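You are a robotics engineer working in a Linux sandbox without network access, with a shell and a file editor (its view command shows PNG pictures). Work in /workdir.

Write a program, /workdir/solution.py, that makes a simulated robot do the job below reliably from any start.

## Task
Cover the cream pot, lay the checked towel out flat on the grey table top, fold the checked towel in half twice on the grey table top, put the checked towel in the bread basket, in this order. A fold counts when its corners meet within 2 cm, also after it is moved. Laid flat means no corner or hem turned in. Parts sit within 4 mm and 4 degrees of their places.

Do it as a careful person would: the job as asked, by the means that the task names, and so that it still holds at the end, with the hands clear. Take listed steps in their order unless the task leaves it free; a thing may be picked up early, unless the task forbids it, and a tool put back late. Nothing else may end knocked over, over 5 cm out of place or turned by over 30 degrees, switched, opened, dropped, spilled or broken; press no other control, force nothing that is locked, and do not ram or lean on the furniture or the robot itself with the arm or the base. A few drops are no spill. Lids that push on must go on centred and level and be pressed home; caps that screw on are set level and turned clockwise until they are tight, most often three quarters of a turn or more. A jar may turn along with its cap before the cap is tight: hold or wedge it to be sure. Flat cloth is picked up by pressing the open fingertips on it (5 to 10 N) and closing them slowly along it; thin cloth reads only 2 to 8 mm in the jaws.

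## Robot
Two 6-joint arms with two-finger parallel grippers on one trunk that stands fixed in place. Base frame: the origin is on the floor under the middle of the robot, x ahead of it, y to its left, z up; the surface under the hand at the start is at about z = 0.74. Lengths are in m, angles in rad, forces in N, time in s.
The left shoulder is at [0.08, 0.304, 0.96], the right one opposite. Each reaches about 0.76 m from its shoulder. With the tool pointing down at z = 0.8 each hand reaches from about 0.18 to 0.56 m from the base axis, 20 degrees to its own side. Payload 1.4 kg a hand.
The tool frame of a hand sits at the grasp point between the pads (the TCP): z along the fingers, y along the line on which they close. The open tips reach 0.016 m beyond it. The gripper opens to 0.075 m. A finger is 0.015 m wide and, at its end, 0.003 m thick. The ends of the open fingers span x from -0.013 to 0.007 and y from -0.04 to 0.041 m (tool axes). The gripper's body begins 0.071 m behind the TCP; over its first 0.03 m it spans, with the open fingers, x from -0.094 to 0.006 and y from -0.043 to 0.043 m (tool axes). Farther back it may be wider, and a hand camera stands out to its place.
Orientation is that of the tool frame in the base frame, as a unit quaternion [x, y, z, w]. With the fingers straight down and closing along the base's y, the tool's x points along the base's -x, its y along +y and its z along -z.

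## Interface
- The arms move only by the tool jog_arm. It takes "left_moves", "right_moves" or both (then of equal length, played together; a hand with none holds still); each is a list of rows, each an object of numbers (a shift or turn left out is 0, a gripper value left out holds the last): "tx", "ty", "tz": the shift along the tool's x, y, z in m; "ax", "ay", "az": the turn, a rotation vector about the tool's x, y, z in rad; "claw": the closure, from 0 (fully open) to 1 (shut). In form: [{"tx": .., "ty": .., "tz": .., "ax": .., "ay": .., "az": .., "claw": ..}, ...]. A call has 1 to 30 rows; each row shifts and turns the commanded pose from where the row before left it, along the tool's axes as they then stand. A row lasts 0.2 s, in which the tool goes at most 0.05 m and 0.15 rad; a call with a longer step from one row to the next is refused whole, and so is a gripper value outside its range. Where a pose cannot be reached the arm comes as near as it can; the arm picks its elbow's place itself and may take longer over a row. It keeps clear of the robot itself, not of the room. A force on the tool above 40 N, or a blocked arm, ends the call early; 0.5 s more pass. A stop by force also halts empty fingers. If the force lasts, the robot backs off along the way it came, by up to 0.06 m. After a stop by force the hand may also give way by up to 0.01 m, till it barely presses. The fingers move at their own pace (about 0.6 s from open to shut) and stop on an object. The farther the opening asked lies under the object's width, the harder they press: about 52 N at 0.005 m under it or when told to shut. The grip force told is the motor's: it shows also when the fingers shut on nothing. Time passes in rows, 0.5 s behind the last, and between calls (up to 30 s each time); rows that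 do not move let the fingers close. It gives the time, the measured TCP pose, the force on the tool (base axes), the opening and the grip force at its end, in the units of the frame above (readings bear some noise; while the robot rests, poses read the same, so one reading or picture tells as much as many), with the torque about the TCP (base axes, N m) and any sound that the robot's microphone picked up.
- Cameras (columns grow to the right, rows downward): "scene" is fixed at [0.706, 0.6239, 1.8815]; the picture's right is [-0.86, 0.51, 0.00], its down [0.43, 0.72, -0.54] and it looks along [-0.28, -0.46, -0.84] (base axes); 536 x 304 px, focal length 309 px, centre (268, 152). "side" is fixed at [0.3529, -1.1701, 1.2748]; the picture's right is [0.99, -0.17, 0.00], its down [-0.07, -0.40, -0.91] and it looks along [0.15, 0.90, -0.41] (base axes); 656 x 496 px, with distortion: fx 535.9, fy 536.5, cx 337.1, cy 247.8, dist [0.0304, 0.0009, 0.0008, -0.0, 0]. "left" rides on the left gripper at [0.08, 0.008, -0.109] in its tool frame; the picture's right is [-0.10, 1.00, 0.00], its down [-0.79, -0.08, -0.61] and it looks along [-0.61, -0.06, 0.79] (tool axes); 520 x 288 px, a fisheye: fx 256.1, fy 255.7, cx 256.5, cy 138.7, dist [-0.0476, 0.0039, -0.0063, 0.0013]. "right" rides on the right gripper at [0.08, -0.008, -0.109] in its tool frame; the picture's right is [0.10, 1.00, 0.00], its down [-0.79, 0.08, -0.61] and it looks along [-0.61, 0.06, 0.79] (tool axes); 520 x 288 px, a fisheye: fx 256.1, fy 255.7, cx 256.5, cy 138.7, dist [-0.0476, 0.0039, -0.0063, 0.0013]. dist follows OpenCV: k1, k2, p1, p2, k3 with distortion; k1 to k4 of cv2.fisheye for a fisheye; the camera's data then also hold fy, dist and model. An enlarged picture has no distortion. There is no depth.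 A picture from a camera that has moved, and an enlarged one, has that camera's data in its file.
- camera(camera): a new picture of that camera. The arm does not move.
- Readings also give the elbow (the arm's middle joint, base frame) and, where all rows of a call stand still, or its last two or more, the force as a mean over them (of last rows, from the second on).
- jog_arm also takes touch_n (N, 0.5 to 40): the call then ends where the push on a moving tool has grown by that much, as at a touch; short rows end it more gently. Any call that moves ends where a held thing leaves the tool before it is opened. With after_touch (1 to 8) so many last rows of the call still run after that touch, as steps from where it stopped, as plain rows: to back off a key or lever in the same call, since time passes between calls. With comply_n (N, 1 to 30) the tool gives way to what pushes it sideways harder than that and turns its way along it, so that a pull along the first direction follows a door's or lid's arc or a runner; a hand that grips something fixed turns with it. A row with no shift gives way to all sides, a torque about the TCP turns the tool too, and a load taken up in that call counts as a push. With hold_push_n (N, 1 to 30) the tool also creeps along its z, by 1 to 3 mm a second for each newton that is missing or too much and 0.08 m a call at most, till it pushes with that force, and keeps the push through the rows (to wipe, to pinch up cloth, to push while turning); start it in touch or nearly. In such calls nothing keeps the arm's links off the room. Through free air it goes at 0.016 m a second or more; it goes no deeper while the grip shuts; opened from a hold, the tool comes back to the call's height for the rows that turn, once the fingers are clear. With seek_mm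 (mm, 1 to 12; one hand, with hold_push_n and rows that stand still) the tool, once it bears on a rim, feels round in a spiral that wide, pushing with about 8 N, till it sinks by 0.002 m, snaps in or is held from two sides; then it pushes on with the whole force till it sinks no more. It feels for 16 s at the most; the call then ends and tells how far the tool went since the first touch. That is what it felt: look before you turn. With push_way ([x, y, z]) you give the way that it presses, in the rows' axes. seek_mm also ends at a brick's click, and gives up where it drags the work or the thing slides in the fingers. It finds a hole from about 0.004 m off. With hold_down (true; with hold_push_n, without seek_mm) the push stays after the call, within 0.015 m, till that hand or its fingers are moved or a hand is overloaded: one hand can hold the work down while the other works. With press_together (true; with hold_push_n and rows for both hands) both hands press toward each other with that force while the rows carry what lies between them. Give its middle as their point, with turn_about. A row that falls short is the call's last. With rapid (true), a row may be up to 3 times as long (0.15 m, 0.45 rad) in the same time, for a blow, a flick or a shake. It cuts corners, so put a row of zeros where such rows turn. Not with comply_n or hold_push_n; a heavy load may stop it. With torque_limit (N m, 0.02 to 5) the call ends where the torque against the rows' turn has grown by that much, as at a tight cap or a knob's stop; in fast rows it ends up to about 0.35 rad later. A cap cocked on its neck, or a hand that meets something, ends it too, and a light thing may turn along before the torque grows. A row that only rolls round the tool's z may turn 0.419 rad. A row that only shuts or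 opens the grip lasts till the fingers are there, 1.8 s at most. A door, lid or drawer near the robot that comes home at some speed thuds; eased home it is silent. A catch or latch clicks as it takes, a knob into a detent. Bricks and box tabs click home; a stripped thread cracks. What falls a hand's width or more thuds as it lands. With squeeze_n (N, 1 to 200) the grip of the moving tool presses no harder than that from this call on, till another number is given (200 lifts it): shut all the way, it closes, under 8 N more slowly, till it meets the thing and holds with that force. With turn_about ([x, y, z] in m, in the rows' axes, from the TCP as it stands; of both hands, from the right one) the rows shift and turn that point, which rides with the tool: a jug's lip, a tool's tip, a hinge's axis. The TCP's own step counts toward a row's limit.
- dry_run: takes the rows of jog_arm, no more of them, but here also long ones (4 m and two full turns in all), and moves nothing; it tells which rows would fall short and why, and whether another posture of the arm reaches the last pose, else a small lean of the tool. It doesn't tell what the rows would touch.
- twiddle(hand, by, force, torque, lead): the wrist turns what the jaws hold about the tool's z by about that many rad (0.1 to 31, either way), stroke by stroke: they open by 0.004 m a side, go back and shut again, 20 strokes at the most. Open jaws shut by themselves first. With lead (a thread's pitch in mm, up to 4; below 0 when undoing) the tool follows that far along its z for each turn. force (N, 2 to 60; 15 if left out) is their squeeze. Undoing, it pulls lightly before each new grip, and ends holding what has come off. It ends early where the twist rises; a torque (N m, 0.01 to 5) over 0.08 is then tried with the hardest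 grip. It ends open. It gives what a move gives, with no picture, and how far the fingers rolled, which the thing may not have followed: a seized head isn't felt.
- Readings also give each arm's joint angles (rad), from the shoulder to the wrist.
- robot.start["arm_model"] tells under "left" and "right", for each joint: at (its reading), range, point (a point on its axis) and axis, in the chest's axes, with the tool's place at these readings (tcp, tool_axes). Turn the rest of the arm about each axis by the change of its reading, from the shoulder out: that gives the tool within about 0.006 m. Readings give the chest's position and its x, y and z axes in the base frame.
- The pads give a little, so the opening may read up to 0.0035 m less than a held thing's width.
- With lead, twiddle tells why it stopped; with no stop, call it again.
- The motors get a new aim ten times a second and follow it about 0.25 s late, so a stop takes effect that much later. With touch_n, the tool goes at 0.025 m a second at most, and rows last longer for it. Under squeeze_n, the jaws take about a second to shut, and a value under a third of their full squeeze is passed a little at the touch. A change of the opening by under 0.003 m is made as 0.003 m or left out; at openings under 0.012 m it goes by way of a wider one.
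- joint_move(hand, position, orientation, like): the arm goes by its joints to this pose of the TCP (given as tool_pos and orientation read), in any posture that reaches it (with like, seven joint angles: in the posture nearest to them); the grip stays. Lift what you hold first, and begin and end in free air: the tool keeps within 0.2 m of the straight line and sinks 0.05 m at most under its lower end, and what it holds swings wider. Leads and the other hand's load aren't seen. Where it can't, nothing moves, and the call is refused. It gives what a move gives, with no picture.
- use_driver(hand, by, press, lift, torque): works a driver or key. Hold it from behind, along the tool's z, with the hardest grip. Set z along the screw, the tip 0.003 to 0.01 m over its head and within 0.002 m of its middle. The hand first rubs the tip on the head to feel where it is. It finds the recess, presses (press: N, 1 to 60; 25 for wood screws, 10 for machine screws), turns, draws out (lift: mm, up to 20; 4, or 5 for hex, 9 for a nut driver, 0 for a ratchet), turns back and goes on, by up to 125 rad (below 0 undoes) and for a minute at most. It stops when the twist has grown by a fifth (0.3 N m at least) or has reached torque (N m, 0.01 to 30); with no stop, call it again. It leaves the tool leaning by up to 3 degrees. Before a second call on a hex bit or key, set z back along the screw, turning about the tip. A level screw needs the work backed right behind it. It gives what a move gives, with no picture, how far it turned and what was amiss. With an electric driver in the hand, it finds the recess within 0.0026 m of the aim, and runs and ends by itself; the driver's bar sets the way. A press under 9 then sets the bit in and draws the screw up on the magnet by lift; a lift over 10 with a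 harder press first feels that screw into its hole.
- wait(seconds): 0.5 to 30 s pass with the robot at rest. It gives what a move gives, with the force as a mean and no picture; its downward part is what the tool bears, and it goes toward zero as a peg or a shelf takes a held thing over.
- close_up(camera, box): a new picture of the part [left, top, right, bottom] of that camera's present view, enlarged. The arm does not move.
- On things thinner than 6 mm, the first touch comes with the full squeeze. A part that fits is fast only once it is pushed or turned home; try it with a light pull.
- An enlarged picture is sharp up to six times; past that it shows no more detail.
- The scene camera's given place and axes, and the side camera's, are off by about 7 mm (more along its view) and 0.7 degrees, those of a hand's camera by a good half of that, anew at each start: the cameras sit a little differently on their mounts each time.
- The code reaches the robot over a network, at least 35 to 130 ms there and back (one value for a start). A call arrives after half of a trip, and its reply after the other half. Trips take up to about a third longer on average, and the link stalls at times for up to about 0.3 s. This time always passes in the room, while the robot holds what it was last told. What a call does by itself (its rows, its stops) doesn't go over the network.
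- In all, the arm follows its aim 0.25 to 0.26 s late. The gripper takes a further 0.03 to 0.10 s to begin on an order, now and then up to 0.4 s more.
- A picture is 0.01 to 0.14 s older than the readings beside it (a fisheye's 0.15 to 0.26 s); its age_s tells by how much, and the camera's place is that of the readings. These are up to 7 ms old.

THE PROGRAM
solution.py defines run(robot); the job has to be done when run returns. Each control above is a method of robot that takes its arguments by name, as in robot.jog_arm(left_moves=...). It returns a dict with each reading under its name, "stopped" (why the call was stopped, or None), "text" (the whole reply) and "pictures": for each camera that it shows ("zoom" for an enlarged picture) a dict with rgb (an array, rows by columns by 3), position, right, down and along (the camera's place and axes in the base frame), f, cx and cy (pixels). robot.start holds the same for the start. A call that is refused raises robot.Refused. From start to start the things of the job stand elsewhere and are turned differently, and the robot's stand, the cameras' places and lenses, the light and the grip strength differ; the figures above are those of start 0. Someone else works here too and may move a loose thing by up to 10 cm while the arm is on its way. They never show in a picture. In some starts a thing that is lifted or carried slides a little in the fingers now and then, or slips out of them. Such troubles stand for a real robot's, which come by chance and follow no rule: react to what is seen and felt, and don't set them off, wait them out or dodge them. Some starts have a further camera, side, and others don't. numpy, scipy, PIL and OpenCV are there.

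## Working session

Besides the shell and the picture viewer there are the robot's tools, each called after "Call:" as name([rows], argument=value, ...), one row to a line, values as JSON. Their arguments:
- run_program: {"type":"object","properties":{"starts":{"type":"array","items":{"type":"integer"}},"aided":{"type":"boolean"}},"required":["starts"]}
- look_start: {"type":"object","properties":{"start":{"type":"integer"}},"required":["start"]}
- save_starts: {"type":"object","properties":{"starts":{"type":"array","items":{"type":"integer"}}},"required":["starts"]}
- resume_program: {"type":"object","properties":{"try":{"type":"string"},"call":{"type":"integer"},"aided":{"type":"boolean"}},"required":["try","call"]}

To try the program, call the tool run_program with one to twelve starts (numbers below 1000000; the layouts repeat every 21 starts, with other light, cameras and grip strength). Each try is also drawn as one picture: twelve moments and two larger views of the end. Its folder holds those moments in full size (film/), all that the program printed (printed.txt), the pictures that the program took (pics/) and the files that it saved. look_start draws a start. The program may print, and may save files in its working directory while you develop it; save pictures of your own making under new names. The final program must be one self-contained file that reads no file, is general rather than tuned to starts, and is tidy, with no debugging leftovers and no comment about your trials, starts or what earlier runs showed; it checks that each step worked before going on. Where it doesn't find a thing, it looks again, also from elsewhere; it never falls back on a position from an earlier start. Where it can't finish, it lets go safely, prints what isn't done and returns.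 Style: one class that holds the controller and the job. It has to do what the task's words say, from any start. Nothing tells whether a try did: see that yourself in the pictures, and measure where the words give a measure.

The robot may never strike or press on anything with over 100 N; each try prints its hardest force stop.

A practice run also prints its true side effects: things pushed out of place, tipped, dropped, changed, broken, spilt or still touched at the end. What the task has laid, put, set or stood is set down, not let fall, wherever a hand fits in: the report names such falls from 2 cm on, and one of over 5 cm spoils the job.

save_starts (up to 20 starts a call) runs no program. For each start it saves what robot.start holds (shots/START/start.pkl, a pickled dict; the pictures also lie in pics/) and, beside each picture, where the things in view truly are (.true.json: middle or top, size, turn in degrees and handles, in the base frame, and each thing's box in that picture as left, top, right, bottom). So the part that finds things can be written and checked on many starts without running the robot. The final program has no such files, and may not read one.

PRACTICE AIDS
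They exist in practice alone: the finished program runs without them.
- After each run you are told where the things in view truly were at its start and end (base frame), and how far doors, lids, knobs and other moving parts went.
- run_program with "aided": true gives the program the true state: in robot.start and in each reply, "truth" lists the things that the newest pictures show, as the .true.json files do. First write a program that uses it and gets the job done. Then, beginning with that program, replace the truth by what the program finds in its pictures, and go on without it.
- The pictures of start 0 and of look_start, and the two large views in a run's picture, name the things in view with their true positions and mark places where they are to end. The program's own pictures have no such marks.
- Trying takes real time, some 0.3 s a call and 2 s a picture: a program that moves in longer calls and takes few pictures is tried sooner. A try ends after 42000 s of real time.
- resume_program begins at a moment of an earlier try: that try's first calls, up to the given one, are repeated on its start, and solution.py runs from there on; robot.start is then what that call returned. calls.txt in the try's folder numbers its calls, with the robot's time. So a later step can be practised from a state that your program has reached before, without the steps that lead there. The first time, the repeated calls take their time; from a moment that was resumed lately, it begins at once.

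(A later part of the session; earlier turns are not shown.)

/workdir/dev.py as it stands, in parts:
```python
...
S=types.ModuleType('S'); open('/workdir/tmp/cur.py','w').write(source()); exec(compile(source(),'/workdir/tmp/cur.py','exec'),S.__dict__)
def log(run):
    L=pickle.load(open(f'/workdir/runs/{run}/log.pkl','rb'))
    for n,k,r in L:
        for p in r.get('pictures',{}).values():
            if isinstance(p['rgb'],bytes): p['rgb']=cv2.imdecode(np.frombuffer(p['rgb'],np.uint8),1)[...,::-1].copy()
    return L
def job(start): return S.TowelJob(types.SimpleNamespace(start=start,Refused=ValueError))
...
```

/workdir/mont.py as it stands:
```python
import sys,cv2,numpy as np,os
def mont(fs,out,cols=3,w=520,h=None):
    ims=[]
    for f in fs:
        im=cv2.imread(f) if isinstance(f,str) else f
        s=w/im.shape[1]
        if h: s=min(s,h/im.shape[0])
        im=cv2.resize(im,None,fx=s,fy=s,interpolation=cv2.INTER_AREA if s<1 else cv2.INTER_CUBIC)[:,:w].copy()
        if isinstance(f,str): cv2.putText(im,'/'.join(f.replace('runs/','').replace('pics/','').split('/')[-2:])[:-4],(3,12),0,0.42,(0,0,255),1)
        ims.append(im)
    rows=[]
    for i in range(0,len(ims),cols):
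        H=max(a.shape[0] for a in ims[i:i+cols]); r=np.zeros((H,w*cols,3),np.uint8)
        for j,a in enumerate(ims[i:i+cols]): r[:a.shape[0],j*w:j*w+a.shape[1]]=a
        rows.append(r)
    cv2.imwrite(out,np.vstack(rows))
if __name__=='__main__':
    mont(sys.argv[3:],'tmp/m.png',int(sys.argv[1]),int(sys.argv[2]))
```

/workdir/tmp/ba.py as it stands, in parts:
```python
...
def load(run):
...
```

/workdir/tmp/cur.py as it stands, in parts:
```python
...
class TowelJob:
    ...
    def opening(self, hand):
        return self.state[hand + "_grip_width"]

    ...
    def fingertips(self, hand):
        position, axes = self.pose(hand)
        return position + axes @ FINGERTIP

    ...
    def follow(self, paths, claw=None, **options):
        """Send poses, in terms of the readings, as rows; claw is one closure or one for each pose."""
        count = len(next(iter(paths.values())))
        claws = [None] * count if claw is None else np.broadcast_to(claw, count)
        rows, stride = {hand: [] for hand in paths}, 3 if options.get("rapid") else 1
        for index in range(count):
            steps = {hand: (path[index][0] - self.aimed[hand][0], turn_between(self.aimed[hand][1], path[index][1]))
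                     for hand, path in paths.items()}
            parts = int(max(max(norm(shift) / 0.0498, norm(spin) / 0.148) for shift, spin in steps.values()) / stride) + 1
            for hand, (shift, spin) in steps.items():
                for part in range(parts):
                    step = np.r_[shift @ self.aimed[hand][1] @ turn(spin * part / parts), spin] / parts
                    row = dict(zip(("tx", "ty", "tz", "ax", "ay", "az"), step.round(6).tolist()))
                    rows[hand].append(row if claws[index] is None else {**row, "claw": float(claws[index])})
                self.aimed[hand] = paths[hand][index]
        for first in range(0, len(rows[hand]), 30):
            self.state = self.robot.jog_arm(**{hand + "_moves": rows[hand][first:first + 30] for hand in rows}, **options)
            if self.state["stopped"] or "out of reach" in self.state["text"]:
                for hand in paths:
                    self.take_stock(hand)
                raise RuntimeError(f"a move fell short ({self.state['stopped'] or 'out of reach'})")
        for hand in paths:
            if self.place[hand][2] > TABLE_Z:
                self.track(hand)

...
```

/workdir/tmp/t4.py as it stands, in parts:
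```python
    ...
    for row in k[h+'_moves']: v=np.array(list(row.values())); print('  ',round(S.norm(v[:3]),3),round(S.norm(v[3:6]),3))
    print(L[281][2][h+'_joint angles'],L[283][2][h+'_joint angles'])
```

View /workdir/tmp/m.png

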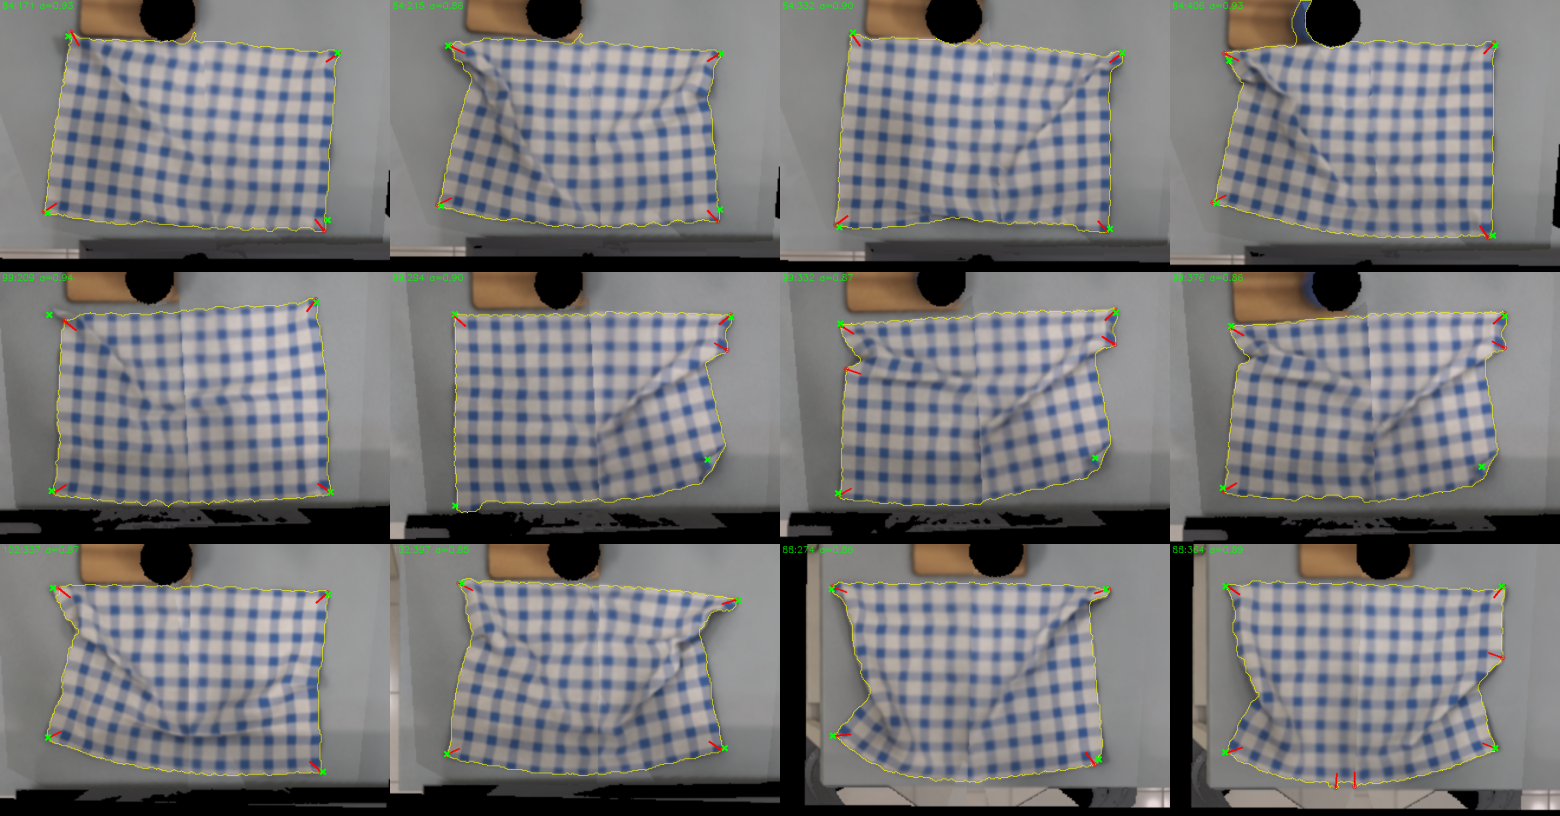

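```bash
cd /workdir; export OMP_NUM_THREADS=1; cat > tmp/a9.py <<'E'
import sys,re; sys.path.insert(0,'.')
from dev import *
np.set_printoptions(precision=3,suppress=True,linewidth=200)
for f in sorted(sum((glob.glob(f'runs/{r}_*/log.pkl') for r in sys.argv[1:]),[])):
    L=pickle.load(open(f,'rb')); J=job(L[0][2])
    try: J.__dict__.update(pickle.load(open(f[:-7]+'job.pkl','rb')))
    except Exception: pass
    for i,(n,k,r) in enumerate(L):
        if 'out of reach' in r.get('text','') or (r.get('stopped') and 'touch' not in r['stopped']):
            t=r['text']; j=t.find('out of reach')
            print(f[5:-8],i,[ (q,len(v)) for q,v in k.items() if 'moves' in q],{q:v for q,v in k.items() if 'moves' not in q},r.get('stopped') or t[max(0,j-120):j+200].replace('\n',' '))
            J.state=r
            for h in S.HANDS:
                if h+'_moves' in k: print('    ',h,J.fingertips(h),np.array(r[h+'_joint angles']),r[h+'_force'],r[h+'_grip_width'])
E
python3 tmp/a9.py 028 | cut -c1-420; cat dev.py
```

```text
028_start102 44 [('left_moves', 6)] {} stopped in row 4 (left hand): the held thing left the tool; the commanded pose is now the measured one
     left [0.564 0.283 0.849] [ 0.031  0.707  0.     1.344  0.634  1.534 -0.04 ] [-1.1, -0.5, 0.1] 0.0
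028_start102 133 [('left_moves', 12), ('right_moves', 12)] {'touch_n': 9} stopped in row 8 (right hand): the force on the tool changed by as much as was asked; the commanded pose now lies on the row's line, as far along as the tool got
     left [0.369 0.315 1.117] [ 0.033 -0.206  0.     1.489  1.346  1.433 -1.485] [0.7, -0.7, -0.6] 0.0037
     right [ 0.362 -0.102  1.121] [ 0.836  0.059  0.     1.25   1.302  1.859 -0.869] [-0.3, 0.0, -1.4] 0.0034
028_start102 158 [('left_moves', 3)] {} stopped in row 3 (left hand): the force on the tool passed its limit at 40 N (the readings are from after the stop); the commanded pose is now the measured one
     left [0.269 0.361 0.743] [-0.412  0.389  0.     2.393  0.365  1.546  0.59 ] [0.3, 0.1, 1.3] 0.0521
028_start102 210 [('left_moves', 11), ('right_moves', 11)] {'touch_n': 9} stopped in row 9 (right hand): the force on the tool changed by as much as was asked; the commanded pose now lies on the row's line, as far along as the tool got
     left [0.369 0.328 1.116] [-0.075 -0.215  0.     1.501  1.339  1.321 -1.52 ] [0.6, -1.9, -0.1] 0.0034
     right [ 0.357 -0.127  1.128] [ 0.447 -0.141  0.     1.417  1.297  1.646  1.545] [-0.5, 0.7, -1.9] 0.0025
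028_start102 227 [('left_moves', 9), ('right_moves', 9)] {'touch_n': 9} stopped in row 6 (right hand): the force on the tool changed by as much as was asked; the commanded pose now lies on the row's line, as far along as the tool got
     left [0.371 0.31  1.117] [ 0.005 -0.211  0.     1.496  1.337  1.36  -1.506] [0.5, -1.7, 1.0] 0.0034
     right [ 0.36  -0.111  1.128] [ 0.517 -0.094  0.     1.37   1.304  1.703  1.557] [-0.4, 0.3, -2.2] 0.0025
028_start102 279 [('left_moves', 11), ('right_moves', 11)] {'touch_n': 9} stopped in row 10 (right hand): the force on the tool changed by as much as was asked; the commanded pose now lies on the row's line, as far along as the tool got
     left [0.371 0.348 1.117] [-0.134 -0.183  0.     1.466  1.36   1.328 -1.564] [0.7, -0.6, 0.7] 0.0025
     right [ 0.364 -0.137  1.119] [ 0.735 -0.033  0.     1.347  1.278  1.789 -0.962] [-0.9, 0.3, -3.1] 0.004
028_start102 296 [('left_moves', 9), ('right_moves', 9)] {'touch_n': 9} stopped in row 4 (right hand): the force on the tool changed by as much as was asked; the commanded pose now lies on the row's line, as far along as the tool got
     left [0.37  0.302 1.117] [ 0.089 -0.215  0.     1.504  1.328  1.459 -1.471] [1.4, 0.0, 0.4] 0.0019
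     right [ 0.363 -0.094  1.118] [ 0.857  0.106  0.     1.203  1.332  1.871 -0.855] [-1.6, -0.8, -1.4] 0.004
028_start84 130 [('left_moves', 9), ('right_moves', 9)] {'touch_n': 9} stopped in row 6 (right hand): the force on the tool changed by as much as was asked; the commanded pose now lies on the row's line, as far along as the tool got
     left [0.365 0.323 1.116] [ 0.016 -0.183  0.     1.473  1.4    1.447 -1.456] [-0.1, -1.4, -0.2] 0.002
     right [ 0.368 -0.112  1.118] [ 0.742  0.051  0.     1.262  1.314  1.77  -0.894] [0.0, -0.4, 0.1] 0.0023
028_start85 129 [('left_moves', 10), ('right_moves', 10)] {'touch_n': 9} stopped in row 6 (right hand): the force on the tool changed by as much as was asked; the commanded pose now lies on the row's line, as far along as the tool got
     left [0.452 0.243 1.117] [ 0.304  0.054  0.     1.251  1.227  1.634 -1.428] [-0.2, -1.2, -1.0] 0.0022
     right [ 0.452 -0.172  1.12 ] [ 0.463  0.239  0.     1.061  1.349  1.669 -1.216] [0.1, 0.6, -0.4] 0.0028
028_start86 129 [('left_moves', 9), ('right_moves', 9)] {'touch_n': 9} stopped in row 7 (left hand): the force on the tool changed by as much as was asked; the commanded pose now lies on the row's line, as far along as the tool got
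     left [0.498 0.303 1.114] [ 0.051  0.209  0.     1.084  1.265  1.452 -1.457] [0.4, -0.2, 0.5] 0.002
     right [ 0.499 -0.125  1.118] [ 0.518  0.412  0.     0.836  1.29   1.695 -1.14 ] [-0.1, 1.0, -0.4] 0.0027
028_start88 162 [('left_moves', 1)] {} e: 0.0 left_joint angles: [0.354, 0.89, 0.0, 1.309, 0.855, 1.461, -1.257] left_elbow: [0.2712, 0.222, 1.1261] left hand out of reach, approached as far as the arm can: row 1 (row 1: the arm can't take that pose from this posture; short by 0.0 m and 0.157 rad) right_tool_pos: [0.4978, -0.3889, 0.7949] right_orientation:
     left [0.504 0.166 0.767] [ 0.354  0.89   0.     1.309  0.855  1.461 -1.257] [1.3, -1.3, -0.4] 0.0452
028_start88 232 [('left_moves', 10), ('right_moves', 10)] {'touch_n': 9} stopped in row 6 (right hand): the force on the tool changed by as much as was asked; the commanded pose now lies on the row's line, as far along as the tool got
     left [0.405 0.176 1.121] [ 0.503 -0.017  0.     1.318  1.248  1.623 -1.173] [-1.9, 0.3, -2.1] 0.0023
     right [ 0.403 -0.239  1.119] [ 0.325 -0.051  0.     1.384  1.309  1.609 -1.295] [-0.3, -0.2, -1.1] 0.0018
028_start89 112 [('left_moves', 11), ('right_moves', 11)] {'touch_n': 9} stopped in row 10 (right hand): the force on the tool changed by as much as was asked; the commanded pose now lies on the row's line, as far along as the tool got
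     left [0.451 0.286 1.119] [ 0.117  0.101  0.     1.201  1.316  1.461 -1.496] [0.1, -1.3, -0.8] 0.0035
     right [ 0.455 -0.194  1.121] [ 0.44   0.112  0.     1.201  1.223  1.703 -1.201] [0.3, 1.3, -0.8] 0.0024
028_start89 129 [('left_moves', 13), ('right_moves', 13)] {} .3 right_joint angles: [0.656, 0.52, 0.0, 0.824, 1.428, 1.88, -0.949] right_elbow: [0.1799, -0.2079, 1.1889] right hand out of reach, approached as far as the arm can: row 12 (row 12: the arm would meet the other arm; short by 0.021 m and 0.052 rad) left joints allow a turn about the tool's z of: [1.047, -0.698] right 
     left [0.441 0.154 1.091] [ 0.574  0.374  0.     0.949  1.44   1.826 -0.963] [1.1, -1.5, -0.7] 0.0024
     right [ 0.466 -0.111  1.065] [ 0.656  0.52   0.     0.824  1.428  1.88  -0.949] [2.3, 0.1, 0.9] 0.0024
028_start89 205 [('left_moves', 10), ('right_moves', 10)] {'touch_n': 9} stopped in row 6 (right hand): the force on the tool changed by as much as was asked; the commanded pose now lies on the row's line, as far along as the tool got
     left [0.452 0.251 1.116] [ 0.241  0.124  0.     1.192  1.293  1.546 -1.375] [-1.4, 0.1, -1.6] 0.0024
     right [ 0.457 -0.168  1.122] [ 0.525  0.199  0.     1.087  1.279  1.777 -1.122] [-0.4, 0.1, -1.0] 0.0032
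028_start90 151 [('left_moves', 1)] {} rce: 0.1 left_joint angles: [-0.147, 1.1, 0.0, 0.92, 1.101, 1.499, -1.613] left_elbow: [0.3122, 0.3368, 1.08] left hand out of reach, approached as far as the arm can: row 1 (row 1: the arm can't take that pose from this posture; short by 0.0 m and 0.087 rad) right_tool_pos: [0.5602, -0.1534, 0.7953] right_orientation:
     left [0.549 0.414 0.77 ] [-0.147  1.1    0.     0.92   1.101  1.499 -1.613] [-2.2, -0.9, 0.0] 0.0454
028_start90 188 [('left_moves', 10), ('right_moves', 10)] {'touch_n': 9} stopped in row 7 (right hand): the held thing left the tool; the commanded pose is now the measured one
     left [0.442 0.368 1.117] [-0.086  0.035  0.     1.309  1.255  1.468 -1.571] [0.7, -0.4, 0.1] 0.0026
     right [ 0.445 -0.164  1.117] [ 0.597  0.218  0.     1.075  1.318  1.873 -1.086] [-0.5, -0.3, -0.9] 0.0
028_start90 263 [('left_moves', 9), ('right_moves', 9)] {'touch_n': 9} stopped in row 6 (right hand): the force on the tool changed by as much as was asked; the commanded pose now lies on the row's line, as far along as the tool got
     left [0.448 0.319 1.114] [ 0.007  0.045  0.     1.293  1.265  1.4   -1.538] [0.4, -1.4, -0.1] 0.003
     right [ 0.449 -0.119  1.117] [ 0.649  0.274  0.     0.995  1.288  1.798 -1.054] [-2.2, -0.9, -2.0] 0.0022
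028_start92 41 [('left_moves', 6)] {} stopped in row 5 (left hand): the held thing left the tool; the commanded pose is now the measured one
     left [0.639 0.007 0.849] [0.468 0.967 0.    1.093 0.19  1.569 0.037] [-0.4, -0.1, 1.1] 0.0
028_start92 131 [('left_moves', 12), ('right_moves', 12)] {'touch_n': 9} stopped in row 12 (left hand): the force on the tool changed by as much as was asked; the commanded pose now lies on the row's line, as far along as the tool got
     left [0.403 0.224 1.125] [ 0.354 -0.063  0.     1.36   1.297  1.581 -1.272] [0.0, -2.8, 0.2] 0.0022
     right [ 0.399 -0.287  1.118] [ 0.12  -0.075  0.     1.384  1.344  1.443 -1.515] [-1.0, 1.7, -0.4] 0.0026
028_start92 149 [('left_moves', 10), ('right_moves', 10)] {'touch_n': 9} stopped in row 8 (left hand): the force on the tool changed by as much as was asked; the commanded pose now lies on the row's line, as far along as the tool got
     left [0.405 0.187 1.124] [ 0.473 -0.023  0.     1.333  1.264  1.649 -1.161] [-1.9, -1.3, -2.6] 0.0019
     right [ 0.4   -0.256  1.119] [ 0.239 -0.054  0.     1.365  1.335  1.51  -1.421] [-0.8, 2.2, -0.7] 0.0026
028_start92 201 [('left_moves', 12), ('right_moves', 12)] {'touch_n': 9} stopped in row 9 (left hand): the force on the tool changed by as much as was asked; the commanded pose now lies on the row's line, as far along as the tool got
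     left [0.404 0.179 1.124] [ 0.511 -0.009  0.     1.318  1.269  1.682 -1.114] [-0.9, -0.8, -1.6] 0.0038
     right [ 0.396 -0.249  1.129] [-0.061 -0.049  0.     1.346  1.368  1.393  1.377] [0.1, 0.8, -0.5] 0.0026
028_start92 237 [('left_moves', 12), ('right_moves', 12)] {'touch_n': 9} stopped in row 12 (left hand): the force on the tool changed by as much as was asked; the commanded pose now lies on the row's line, as far along as the tool got
     left [0.408 0.215 1.121] [ 0.374 -0.056  0.     1.374  1.264  1.583 -1.26 ] [-1.0, -2.1, -2.1] 0.0051
     right [ 0.401 -0.285  1.118] [ 0.127 -0.07   0.     1.381  1.34   1.445 -1.511] [-0.5, 0.7, -0.2] 0.0019
028_start92 255 [('left_moves', 9), ('right_moves', 9)] {'touch_n': 9} stopped in row 6 (left hand): the force on the tool changed by as much as was asked; the commanded pose now lies on the row's line, as far along as the tool got
     left [0.406 0.175 1.12 ] [ 0.525  0.024  0.     1.297  1.285  1.702 -1.105] [-0.4, -0.4, -1.6] 0.0026
     right [ 0.401 -0.247  1.117] [ 0.298 -0.037  0.     1.36   1.328  1.583 -1.36 ] [-1.5, 0.0, -0.9] 0.0019
028_start92 291 [('left_moves', 9), ('right_moves', 9)] {'touch_n': 9} stopped in row 9 (left hand): the force on the tool changed by as much as was asked; the commanded pose now lies on the row's line, as far along as the tool got
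     left [0.39  0.223 1.129] [ 0.009 -0.124  0.     1.44   1.314  1.405  1.552] [-0.8, -0.9, 0.1] 0.0019
     right [ 0.4   -0.28   1.119] [ 0.126 -0.072  0.     1.374  1.349  1.417 -1.517] [0.7, 2.0, 0.3] 0.0038
028_start92 308 [('left_moves', 8), ('right_moves', 8)] {'touch_n': 9} stopped in row 8 (left hand): the held thing left the tool; the commanded pose is now the measured one
     left [0.403 0.255 1.125] [ 0.346 -0.049  0.     1.354  1.333  1.733 -1.244] [2.5, -1.2, 1.3] 0.0
     right [ 0.398 -0.319  1.122] [ 0.119 -0.063  0.     1.374  1.36   1.614 -1.492] [1.9, 0.1, 0.9] 0.0038
028_start92 346 [('left_moves', 4)] {} e: 0.1 left_joint angles: [1.213, 1.079, 0.0, 0.836, 1.223, 1.569, -0.665] left_elbow: [0.148, 0.063, 1.0851] left hand out of reach, approached as far as the arm can: row 4 (row 4: the arm would meet the robot's body; short by 0.029 m and 0.0 rad) right_tool_pos: [0.3017, -0.4112, 1.0337] right_orientation: [0.131, 0.
     left [ 0.248 -0.13   0.798] [ 1.213  1.079  0.     0.836  1.223  1.569 -0.665] [0.1, -0.5, 1.4] 0.0518
028_start92 418 [('left_moves', 10), ('right_moves', 10)] {'touch_n': 9} stopped in row 6 (left hand): the force on the tool changed by as much as was asked; the commanded pose now lies on the row's line, as far along as the tool got
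     left [0.404 0.175 1.122] [ 0.532  0.033  0.     1.272  1.312  1.709 -1.094] [-2.0, 0.3, -2.7] 0.0019
     right [ 0.402 -0.243  1.12 ] [ 0.314 -0.038  0.     1.356  1.319  1.597 -1.347] [0.4, 0.8, 0.1] 0.0032
028_start93 133 [('left_moves', 9), ('right_moves', 9)] {'touch_n': 9} stopped in row 7 (right hand): the force on the tool changed by as much as was asked; the commanded pose now lies on the row's line, as far along as the tool got
     left [0.456 0.32  1.117] [ 0.016  0.166  0.     1.136  1.384  1.452 -1.41 ] [1.7, 0.9, 1.7] 0.0029
     right [ 0.455 -0.125  1.121] [ 0.562  0.325  0.     0.929  1.358  1.688 -1.126] [-2.9, -0.9, -4.3] 0.0021
028_start93 169 [('left_moves', 11), ('right_moves', 11)] {'touch_n': 9} stopped in row 11 (right hand): the force on the tool changed by as much as was asked; the commanded pose now lies on the row's line, as far along as the tool got
     left [0.455 0.348 1.116] [-0.086  0.195  0.     1.086  1.429  1.37  -1.447] [1.7, -1.7, 1.6] 0.0026
     right [ 0.444 -0.153  1.13 ] [0.222 0.164 0.    1.11  1.34  1.494 1.51 ] [-3.3, 0.5, -2.8] 0.0026
028_start93 186 [('left_moves', 8), ('right_moves', 8)] {'touch_n': 9} stopped in row 7 (right hand): the force on the tool changed by as much as was asked; the commanded pose now lies on the row's line, as far along as the tool got
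     left [0.455 0.33  1.119] [-0.024  0.168  0.     1.121  1.403  1.41  -1.431] [1.0, -0.9, -0.7] 0.0021
     right [ 0.447 -0.139  1.129] [0.276 0.197 0.    1.066 1.353 1.546 1.524] [-1.8, 0.5, -2.7] 0.0026
028_start93 239 [('left_moves', 9), ('right_moves', 9)] {'touch_n': 9} stopped in row 7 (right hand): the force on the tool changed by as much as was asked; the commanded pose now lies on the row's line, as far along as the tool got
     left [0.454 0.32  1.116] [ 0.007  0.162  0.     1.138  1.389  1.428 -1.412] [0.9, -1.4, 0.3] 0.0025
     right [ 0.449 -0.129  1.126] [0.305 0.223 0.    1.037 1.36  1.569 1.529] [-2.5, -0.8, -3.9] 0.0032
028_start93 292 [('left_moves', 10), ('right_moves', 10)] {'touch_n': 9} stopped in row 8 (right hand): the force on the tool changed by as much as was asked; the commanded pose now lies on the row's line, as far along as the tool got
     left [0.455 0.327 1.116] [ 0.005  0.164  0.     1.141  1.386  1.461 -1.41 ] [-0.1, -0.8, -0.7] 0.0029
     right [ 0.454 -0.131  1.12 ] [ 0.559  0.312  0.     0.949  1.356  1.703 -1.131] [-1.8, -0.7, -2.5] 0.0029
028_start93 345 [('left_moves', 9), ('right_moves', 9)] {'touch_n': 9} stopped in row 8 (right hand): the force on the tool changed by as much as was asked; the commanded pose now lies on the row's line, as far along as the tool got
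     left [0.453 0.335 1.118] [-0.042  0.173  0.     1.11   1.415  1.405 -1.431] [-1.1, -1.6, -0.5] 0.0023
     right [ 0.448 -0.145  1.126] [0.253 0.19  0.    1.082 1.347 1.532 1.515] [-2.1, 0.4, -2.8] 0.0023
028_start96 128 [('left_moves', 9), ('right_moves', 9)] {'touch_n': 9} stopped in row 5 (right hand): the force on the tool changed by as much as was asked; the commanded pose now lies on the row's line, as far along as the tool got
     left [0.397 0.316 1.118] [ 0.037 -0.14   0.     1.45   1.286  1.45  -1.503] [0.7, -1.3, 0.6] 0.0022
     right [ 0.4   -0.108  1.117] [ 0.742  0.162  0.     1.145  1.307  1.85  -0.946] [-0.2, 0.4, -1.8] 0.0032
028_start96 363 [('right_moves', 4)] {} stopped in row 4 (right hand): the held thing left the tool; the commanded pose is now the measured one
     right [ 0.211 -0.023  0.78 ] [1.019 0.974 0.    1.286 1.281 1.529 0.152] [0.0, -0.4, -0.5] 0.0
028_start97 95 [('left_moves', 14), ('right_moves', 14)] {'touch_n': 9} stopped in row 13 (right hand): the force on the tool changed by as much as was asked; the commanded pose now lies on the row's line, as far along as the tool got
     left [0.387 0.33  1.122] [-0.37  -0.044  0.     1.372  1.381  1.271  1.204] [0.2, -0.9, 1.1] 0.0023
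     right [ 0.402 -0.135  1.122] [ 0.682  0.044  0.     1.267  1.227  1.796 -1.045] [-1.8, -0.1, -2.3] 0.0036
028_start97 112 [('left_moves', 9), ('right_moves', 9)] {'touch_n': 9} stopped in row 7 (right hand): the force on the tool changed by as much as was asked; the commanded pose now lies on the row's line, as far along as the tool got
     left [0.398 0.324 1.116] [ 0.    -0.099  0.     1.41   1.321  1.433 -1.466] [-0.6, -0.2, 0.3] 0.0017
     right [ 0.405 -0.138  1.12 ] [ 0.682  0.072  0.     1.241  1.25   1.815 -1.035] [-1.2, -1.0, -2.0] 0.0036
028_start97 225 [('left_moves', 10), ('right_moves', 10)] {'touch_n': 9} stopped in row 10 (left hand): the force on the tool changed by as much as was asked; the commanded pose now lies on the row's line, as far along as the tool got
     left [0.398 0.34  1.116] [-0.101 -0.086  0.     1.389  1.342  1.328 -1.503] [1.0, -2.0, 0.8] 0.002
     right [ 0.395 -0.164  1.129] [ 0.279 -0.117  0.     1.415  1.23   1.59   1.538] [-0.8, 0.8, -2.7] 0.0033
028_start97 242 [('left_moves', 9), ('right_moves', 9)] {'touch_n': 9} stopped in row 9 (left hand): the force on the tool changed by as much as was asked; the commanded pose now lies on the row's line, as far along as the tool got
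     left [0.398 0.326 1.116] [-0.056 -0.093  0.     1.396  1.335  1.337 -1.477] [0.9, -2.2, 0.5] 0.0023
     right [ 0.399 -0.154  1.125] [ 0.316 -0.103  0.     1.419  1.208  1.616  1.543] [-0.5, 2.8, -1.0] 0.0033
028_start97 277 [('left_moves', 11), ('right_moves', 11)] {'touch_n': 9} stopped in row 9 (right hand): the force on the tool changed by as much as was asked; the commanded pose now lies on the row's line, as far along as the tool got
     left [0.386 0.325 1.121] [-0.358 -0.047  0.     1.377  1.388  1.269  1.223] [-0.3, -1.6, -1.4] 0.0023
     right [ 0.403 -0.135  1.121] [ 0.689  0.061  0.     1.248  1.243  1.808 -1.037] [-0.6, -0.8, -2.2] 0.0023
028_start97 294 [('left_moves', 8), ('right_moves', 8)] {'touch_n': 9} stopped in row 7 (right hand): the force on the tool changed by as much as was asked; the commanded pose now lies on the row's line, as far along as the tool got
     left [0.398 0.333 1.119] [-0.047 -0.098  0.     1.395  1.33   1.391 -1.475] [1.1, 0.3, 1.3] 0.0023
     right [ 0.406 -0.147  1.12 ] [ 0.644  0.035  0.     1.281  1.227  1.778 -1.07 ] [-0.6, -0.3, -1.4] 0.0023
028_start97 311 [('left_moves', 10), ('right_moves', 10)] {'touch_n': 9} stopped in row 8 (right hand): the force on the tool changed by as much as was asked; the commanded pose now lies on the row's line, as far along as the tool got
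     left [0.399 0.325 1.115] [-0.007 -0.093  0.     1.407  1.323  1.424 -1.454] [0.8, -1.5, 0.3] 0.0026
     right [ 0.404 -0.141  1.121] [ 0.681  0.072  0.     1.236  1.264  1.826 -1.042] [-0.9, 0.2, -2.2] 0.0023
028_start97 364 [('left_moves', 13), ('right_moves', 13)] {'touch_n': 9} stopped in row 12 (right hand): the force on the tool changed by as much as was asked; the commanded pose now lies on the row's line, as far along as the tool got
     left [0.399 0.324 1.118] [-0.019 -0.091  0.     1.393  1.33   1.395 -1.456] [0.7, -1.4, 0.8] 0.0023
     right [ 0.395 -0.146  1.129] [ 0.354 -0.084  0.     1.379  1.241  1.644  1.562] [-1.3, 1.5, -2.3] 0.0026
028_start97 381 [('left_moves', 10), ('right_moves', 10)] {'touch_n': 9} stopped in row 9 (left hand): the force on the tool changed by as much as was asked; the commanded pose now lies on the row's line, as far along as the tool got
     left [0.398 0.322 1.116] [-0.023 -0.101  0.     1.41   1.321  1.377 -1.464] [0.7, -1.8, 0.0] 0.0026
     right [ 0.398 -0.144  1.129] [ 0.356 -0.091  0.     1.393  1.215  1.644  1.559] [-0.1, 1.5, -1.4] 0.0026
028_start99 168 [('left_moves', 10), ('right_moves', 10)] {'touch_n': 9} stopped in row 6 (right hand): the force on the tool changed by as much as was asked; the commanded pose now lies on the row's line, as far along as the tool got
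     left [0.352 0.311 1.12 ] [ 0.045 -0.34   0.     1.588  1.286  1.457 -1.354] [-0.4, -0.5, -0.5] 0.002
     right [ 0.372 -0.109  1.116] [ 0.792  0.075  0.     1.251  1.299  1.831 -0.976] [-0.7, -0.4, -1.6] 0.0023
"""offline helpers"""
import glob,pickle,json,sys,os,types,numpy as np,cv2
from mont import mont
np.set_printoptions(precision=4,suppress=True,linewidth=200)
def source(): return ''.join(open(f).read() for f in sorted(glob.glob('/workdir/src/[0-9]*.py')))
S=types.ModuleType('S'); open('/workdir/tmp/cur.py','w').write(source()); exec(compile(source(),'/workdir/tmp/cur.py','exec'),S.__dict__)
def log(run):
    L=pickle.load(open(f'/workdir/runs/{run}/log.pkl','rb'))
    for n,k,r in L:
        for p in r.get('pictures',{}).values():
            if isinstance(p['rgb'],bytes): p['rgb']=cv2.imdecode(np.frombuffer(p['rgb'],np.uint8),1)[...,::-1].copy()
    return L
def job(start): return S.TowelJob(types.SimpleNamespace(start=start,Refused=ValueError))
def truth(s):
    th={}
    for f in glob.glob(f'/workdir/shots/{s%21}/pics/*.true.json')+glob.glob(f'/workdir/shots/{s%21+21}/pics/*.true.json'):
        for t in json.load(open(f))['things']: th[t['name']]=t
    return th
def rect(c,size,yaw,z):
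    a=np.radians(yaw); R=np.array([[np.cos(a),-np.sin(a)],[np.sin(a),np.cos(a)]])
    C=np.array([[-1,-1],[1,-1],[1,1],[-1,1],[-1,-1]])*np.array(size[:2])/2@R.T+c[:2]
    P=np.vstack([np.linspace(C[i],C[i+1],40) for i in range(4)]); return np.c_[P,np.full(len(P),z)]
def draw(v,pts=(),k=1,col=(0,0,255),r=1,im=None):
    if im is None: im=cv2.resize(v['rgb'][...,::-1],None,fx=k,fy=k,interpolation=cv2.INTER_CUBIC).copy()
    for P in pts:
        for u in S.project(v,np.reshape(P,(-1,3))):
            if abs(u).max()<1e4: cv2.circle(im,(int((u[0]+.5)*k),int((u[1]+.5)*k)),r,col,-1)
    return im
def outlines(th):
    a=np.linspace(0,6.3,40); c=th['sour cream pot']['centre']; T=th['grey table top']; B=th['basket']; Sb=th['serving board']
    return np.c_[c[0]+.037*np.cos(a),c[1]+.037*np.sin(a),a*0+.803],rect(T['top'],T['size'],T['yaw'],.74),rect(B['top'],[.235,.305],B['yaw']+90,.785),rect(Sb['centre'],Sb['size'],Sb['yaw'],.748)
def replay(run):
    """job with calibration and all views {call: view}"""
    L=log(run); J=job(L[0][2]); V={}
    for i,(n,k,r) in enumerate(L):
        if 'left_tool_pos' in r: J.state=r
        if n in('camera','close_up'): V[i]=J.view_of(k['camera'],r['pictures'].get('zoom') or r['pictures'][k['camera']])
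    f=f'/workdir/runs/{run}/cal.pkl'
    if os.path.exists(f): J.joint_error,J.base_error,J.mount=pickle.load(open(f,'rb'))
    else:
        J.calibrate([v for v in V.values() if v['camera'] in S.HANDS and v.get('model')=='fisheye'][:12 if run<'014' else 16]); pickle.dump((J.joint_error,J.base_error,J.mount),open(f,'wb'))
    for v in V.values():
        if v['camera'] in S.HANDS: J.locate(v)
    return J,V,L
def heat(x,lo,hi): return cv2.applyColorMap(np.clip((np.nan_to_num(x,nan=lo)-lo)/(hi-lo)*255,0,255).astype(np.uint8),cv2.COLORMAP_JET)
def show_towel(t,k=2,pts=(),box=None,dots=()):
    im=np.clip(np.exp(t.colours)*140,0,255).astype(np.uint8)[...,::-1]*t.seen[...,None]
    c=t.points.mean(0); lo,hi=(np.array([c[0]-.23,c[1]-.33]),np.array([c[0]+.23,c[1]+.33])) if box is None else map(np.array,box)
    i0=np.maximum(((lo-S.GRID[0,0])/S.CELL).astype(int),0); i1=((hi-S.GRID[0,0])/S.CELL).astype(int)
    cut=lambda a:cv2.resize(a[i0[0]:i1[0],i0[1]:i1[1]],None,fx=k,fy=k,interpolation=cv2.INTER_LINEAR)
    im=cut(im.astype(np.uint8)).copy(); m=cut(t.mask.astype(np.uint8)*255)>127; im[m^S.ndimage.binary_erosion(m)]=(0,255,255)
    px=lambda p:tuple((((np.array(p[:2])-S.GRID[0,0])/S.CELL-i0+.5)*k).astype(int)[::-1].tolist())
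    for c in t.corners: cv2.circle(im,px(c.tip),4,(0,0,255),1); cv2.line(im,px(c.tip),px(c.tip+c.inward*.025),(0,0,255),2)
    for p in pts: cv2.drawMarker(im,px(p),(0,255,0),cv2.MARKER_TILTED_CROSS,9,2)
    for p in dots: cv2.circle(im,px(p),4,(255,0,255),-1)
    return im[::-1,::-1].copy()
def scene_job(run):
    J,V,L=replay(run); th={}
    for n,k,r in L:
        for t in r.get('truth',[]): th.setdefault(t['name'],t)
    T=th['grey table top']; J.table_middle=np.array(T['top'][:2]); J.table_turn=np.radians(T['yaw']+90); J.note=lambda *a:None
    J.pot=np.r_[J.spot(.05,.305),.803,0,0]; J.lid=J.pot.copy(); J.board_edge=.003
    B=th['basket']; J.basket=np.r_[B['top'][:2],np.radians(B['yaw']+90)]; J.centre=np.clip(J.on_table(np.array([.4,0]))[1],0.26,0.345)
    a=J.basket[2]-J.table_turn; J.basket_edge=J.on_table(J.basket)[1]+abs(np.sin(a))*0.15+np.cos(a)*0.1175
    return J,V,L
def corners_at(L,i):
    for n,k,r in L[i::-1]:
        for t in r.get('truth',[]):
            if t['name']=='checked towel': return np.array(t['own_corners'])
    return []
def towel_at(J,V,L,i,**k):
    """map from the hand views that end at or just before call i"""
    j=max(q for q in V if q<=i and V[q]['camera'] in S.HANDS); hv=lambda q:q in V and V[q]['camera'] in S.HANDS; vs=[V[j]]+([V[q] for q in (j-1,j-3,j-4) if hv(q)] if hv(j-1) else [])
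    t=J.towel_in(vs); return t,corners_at(L,j)
def label(im,s): cv2.putText(im,s,(3,14),0,0.5,(0,255,0),1); return im
def resumed_job(run):
    """job and views of a run that saved job.pkl (resumed or not)"""
    L=log(run); f=f'/workdir/runs/{run}/start.pkl'; J=job(pickle.load(open(f,'rb')) if os.path.exists(f) else L[0][2]); J.__dict__.update(pickle.load(open(f'/workdir/runs/{run}/job.pkl','rb'))); J.note=lambda *a:None; V={}
    for i,(n,k,r) in enumerate(L):
        if 'left_tool_pos' in r: J.state=r
        if n in('camera','close_up'): V[i]=J.view_of(k['camera'],r['pictures'].get('zoom') or r['pictures'][k['camera']])
    return J,V,L
def any_job(run): return resumed_job(run) if os.path.exists(f'/workdir/runs/{run}/job.pkl') else scene_job(run)
```

```bash
cd /workdir; export OMP_NUM_THREADS=1; python3 - <<'E'
import sys; sys.path.insert(0,'.')
from dev import *
np.set_printoptions(precision=3,suppress=True,linewidth=200)
for run,i0 in (('028_start88',162),('028_start90',151)):
    L=pickle.load(open(f'runs/{run}/log.pkl','rb'))
    for i in range(i0-3,i0+1):
        n,k,r=L[i]; m=k.get('left_moves',[])
        print(i,n,len(m),{q:v for q,v in k.items() if 'moves' not in q},[np.round([x.get(q,0) for q in ('tx','ty','tz','ax','ay','az')],3).tolist() for x in m[-3:]],r['left_tool_pos'],r['left_joint angles'],r['left_force'],r['left_ft_torque'],r['left_grip_width'])
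    print([l for l in L[i0][2]['text'].split('\n') if 'reach' in l or 'allow' in l])
print([ (j['range']) for j in L[0][2]['arm_model']['left']['joints']] if 'joints' in L[0][2]['arm_model']['left'] else L[0][2]['arm_model']['left'].keys())
E
grep -n "TROUBLE the towel lies out of reach" -B4 runs/028_start{84,99}/out.txt | cut -c1-200
```

```text
159 jog_arm 11 {} [[0.0, 0.0, 0.0, 0.0, 0.0, 0.0], [0.0, 0.0, 0.0, 0.0, 0.0, 0.0], [0.0, 0.0, 0.0, 0.0, 0.0, 0.0]] [0.5041, 0.1815, 1.0594] [0.377, 0.447, 0.0, 1.028, 1.244, 1.641, -1.243] [-3.6, -2.0, -2.7] [-0.07, -0.02, -0.04] 0.0034
160 jog_arm 10 {'rapid': True} [[0.001, 0.022, 0.009, -0.001, 0.001, 0.0], [0.001, 0.018, 0.006, -0.001, 0.0, 0.0], [0.0, 0.0, 0.0, 0.0, 0.0, 0.0]] [0.5071, 0.1827, 0.7918] [0.325, 0.86, 0.0, 1.347, 0.845, 1.506, -1.26] [-4.6, -4.0, 0.6] [0.02, -0.06, 0.03] 0.0032
161 jog_arm 2 {} [[-0.008, -0.007, 0.004, 0.037, 0.03, 0.01], [0.0, 0.0, 0.0, 0.0, 0.0, 0.0]] [0.5017, 0.1804, 0.7873] [0.337, 0.892, 0.0, 1.309, 0.894, 1.515, -1.257] [-2.7, -2.2, 0.7] [-0.1, -0.05, -0.01] 0.0032
162 jog_arm 1 {} [[0.0, 0.0, 0.0, 0.0, 0.0, 0.0]] [0.5056, 0.1597, 0.7867] [0.354, 0.89, 0.0, 1.309, 0.855, 1.461, -1.257] [1.3, -1.3, -0.4] [-0.02, 0.02, -0.07] 0.0452
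["left hand out of reach, approached as far as the arm can: row 1 (row 1: the arm can't take that pose from this posture; short by 0.0 m and 0.157 rad)", "left joints allow a turn about the tool's z of: [0.698, -3.491]"]
148 jog_arm 11 {} [[0.0, 0.0, 0.0, 0.0, 0.0, 0.0], [0.0, 0.0, 0.0, 0.0, 0.0, 0.0], [0.0, 0.0, 0.0, 0.0, 0.0, 0.0]] [0.5525, 0.4082, 1.0587] [-0.176, 0.621, 0.0, 0.754, 1.351, 1.429, -1.637] [-0.2, -3.6, -0.7] [-0.02, -0.01, -0.01] 0.0024
149 jog_arm 10 {'rapid': True} [[-0.002, 0.022, 0.009, 0.0, -0.0, 0.011], [-0.002, 0.018, 0.006, 0.0, -0.0, 0.008], [0.0, 0.0, 0.0, 0.0, 0.0, 0.0]] [0.5561, 0.4132, 0.7926] [-0.171, 1.094, 0.0, 0.894, 1.14, 1.471, -1.616] [0.7, -5.2, -0.1] [-0.05, -0.06, 0.03] 0.0024
150 jog_arm 2 {} [[-0.007, -0.001, 0.008, 0.0, 0.038, 0.017], [0.0, 0.0, 0.0, 0.0, 0.0, 0.0]] [0.5585, 0.4109, 0.7857] [-0.152, 1.1, 0.0, 0.918, 1.101, 1.51, -1.614] [2.1, -3.7, 0.4] [-0.05, -0.02, 0.02] 0.0024
151 jog_arm 1 {} [[0.0, 0.0, 0.0, 0.0, 0.0, 0.0]] [0.559, 0.406, 0.7849] [-0.147, 1.1, 0.0, 0.92, 1.101, 1.499, -1.613] [-2.2, -0.9, 0.0] [-0.08, -0.02, -0.04] 0.0454
["left hand out of reach, approached as far as the arm can: row 1 (row 1: the arm can't take that pose from this posture; short by 0.0 m and 0.087 rad)", "left joints allow a turn about the tool's z of: [0.349, -0.698]"]
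dict_keys(['at', 'range', 'point', 'axis', 'slides', 'tcp', 'tool_axes'])
runs/028_start84/out.txt-74-[171 262s 2121r] flat? 0.929 [0.333 0.477] [0.013 0.015 0.028 0.009] [-0.342 -0.01   0.025 -0.308]
runs/028_start84/out.txt-75-[171 262s 2121r]   TRUE sides [284. 473. 301. 457.] z [1. 1. 7. 1.] x [-309. -299.    0.  -26.]
runs/028_start84/out.txt-76-[171 262s 2121r] ROUND 0.93 [(np.float64(0.97), np.False_, np.True_), (np.float64(0.84), np.True_, np.False_)] [np.float64(0.74), np.float64(0.82), np.float64(0.64), np.flo
runs/028_start84/out.txt-77-[173 266s 2129r] corner right [0.162 0.016] 0.8
runs/028_start84/out.txt:78:[173 266s 2129r] TROUBLE the towel lies out of reach
--
runs/028_start99/out.txt-37-[90 131s 824r]  towel [[0.167, 0.017, 0.741], [0.275, 0.187, 0.741], [0.29, 0.31, 0.875], [0.364, 0.084, 0.765]] 0.29 0.877
runs/028_start99/out.txt-38-[92 133s 880r] setting left
runs/028_start99/out.txt-39-[92 133s 880r] left [0.307 0.298 0.768]
runs/028_start99/out.txt-40-[97 141s 946r] corner right [0.158 0.018] 0.71
runs/028_start99/out.txt:41:[97 141s 947r] TROUBLE the towel lies out of reach
--
runs/028_start99/out.txt-104-[239 379s 2912r] ROUND 0.72 [(np.float64(0.56), np.False_, np.False_), (np.float64(0.34), np.True_, np.False_)] [np.float64(-0.96), np.float64(0.23), np.float64(0.81), np.
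runs/028_start99/out.txt-105-[241 382s 2920r] corner right [ 0.21  -0.124] 0.2
runs/028_start99/out.txt-106-[246 394s 3001r] pinched {'right': 0.0023}
runs/028_start99/out.txt-107-[249 398s 3034r] corner left [0.18  0.316] -0.8
runs/028_start99/out.txt:108:[249 398s 3034r] TROUBLE the towel lies out of reach
```

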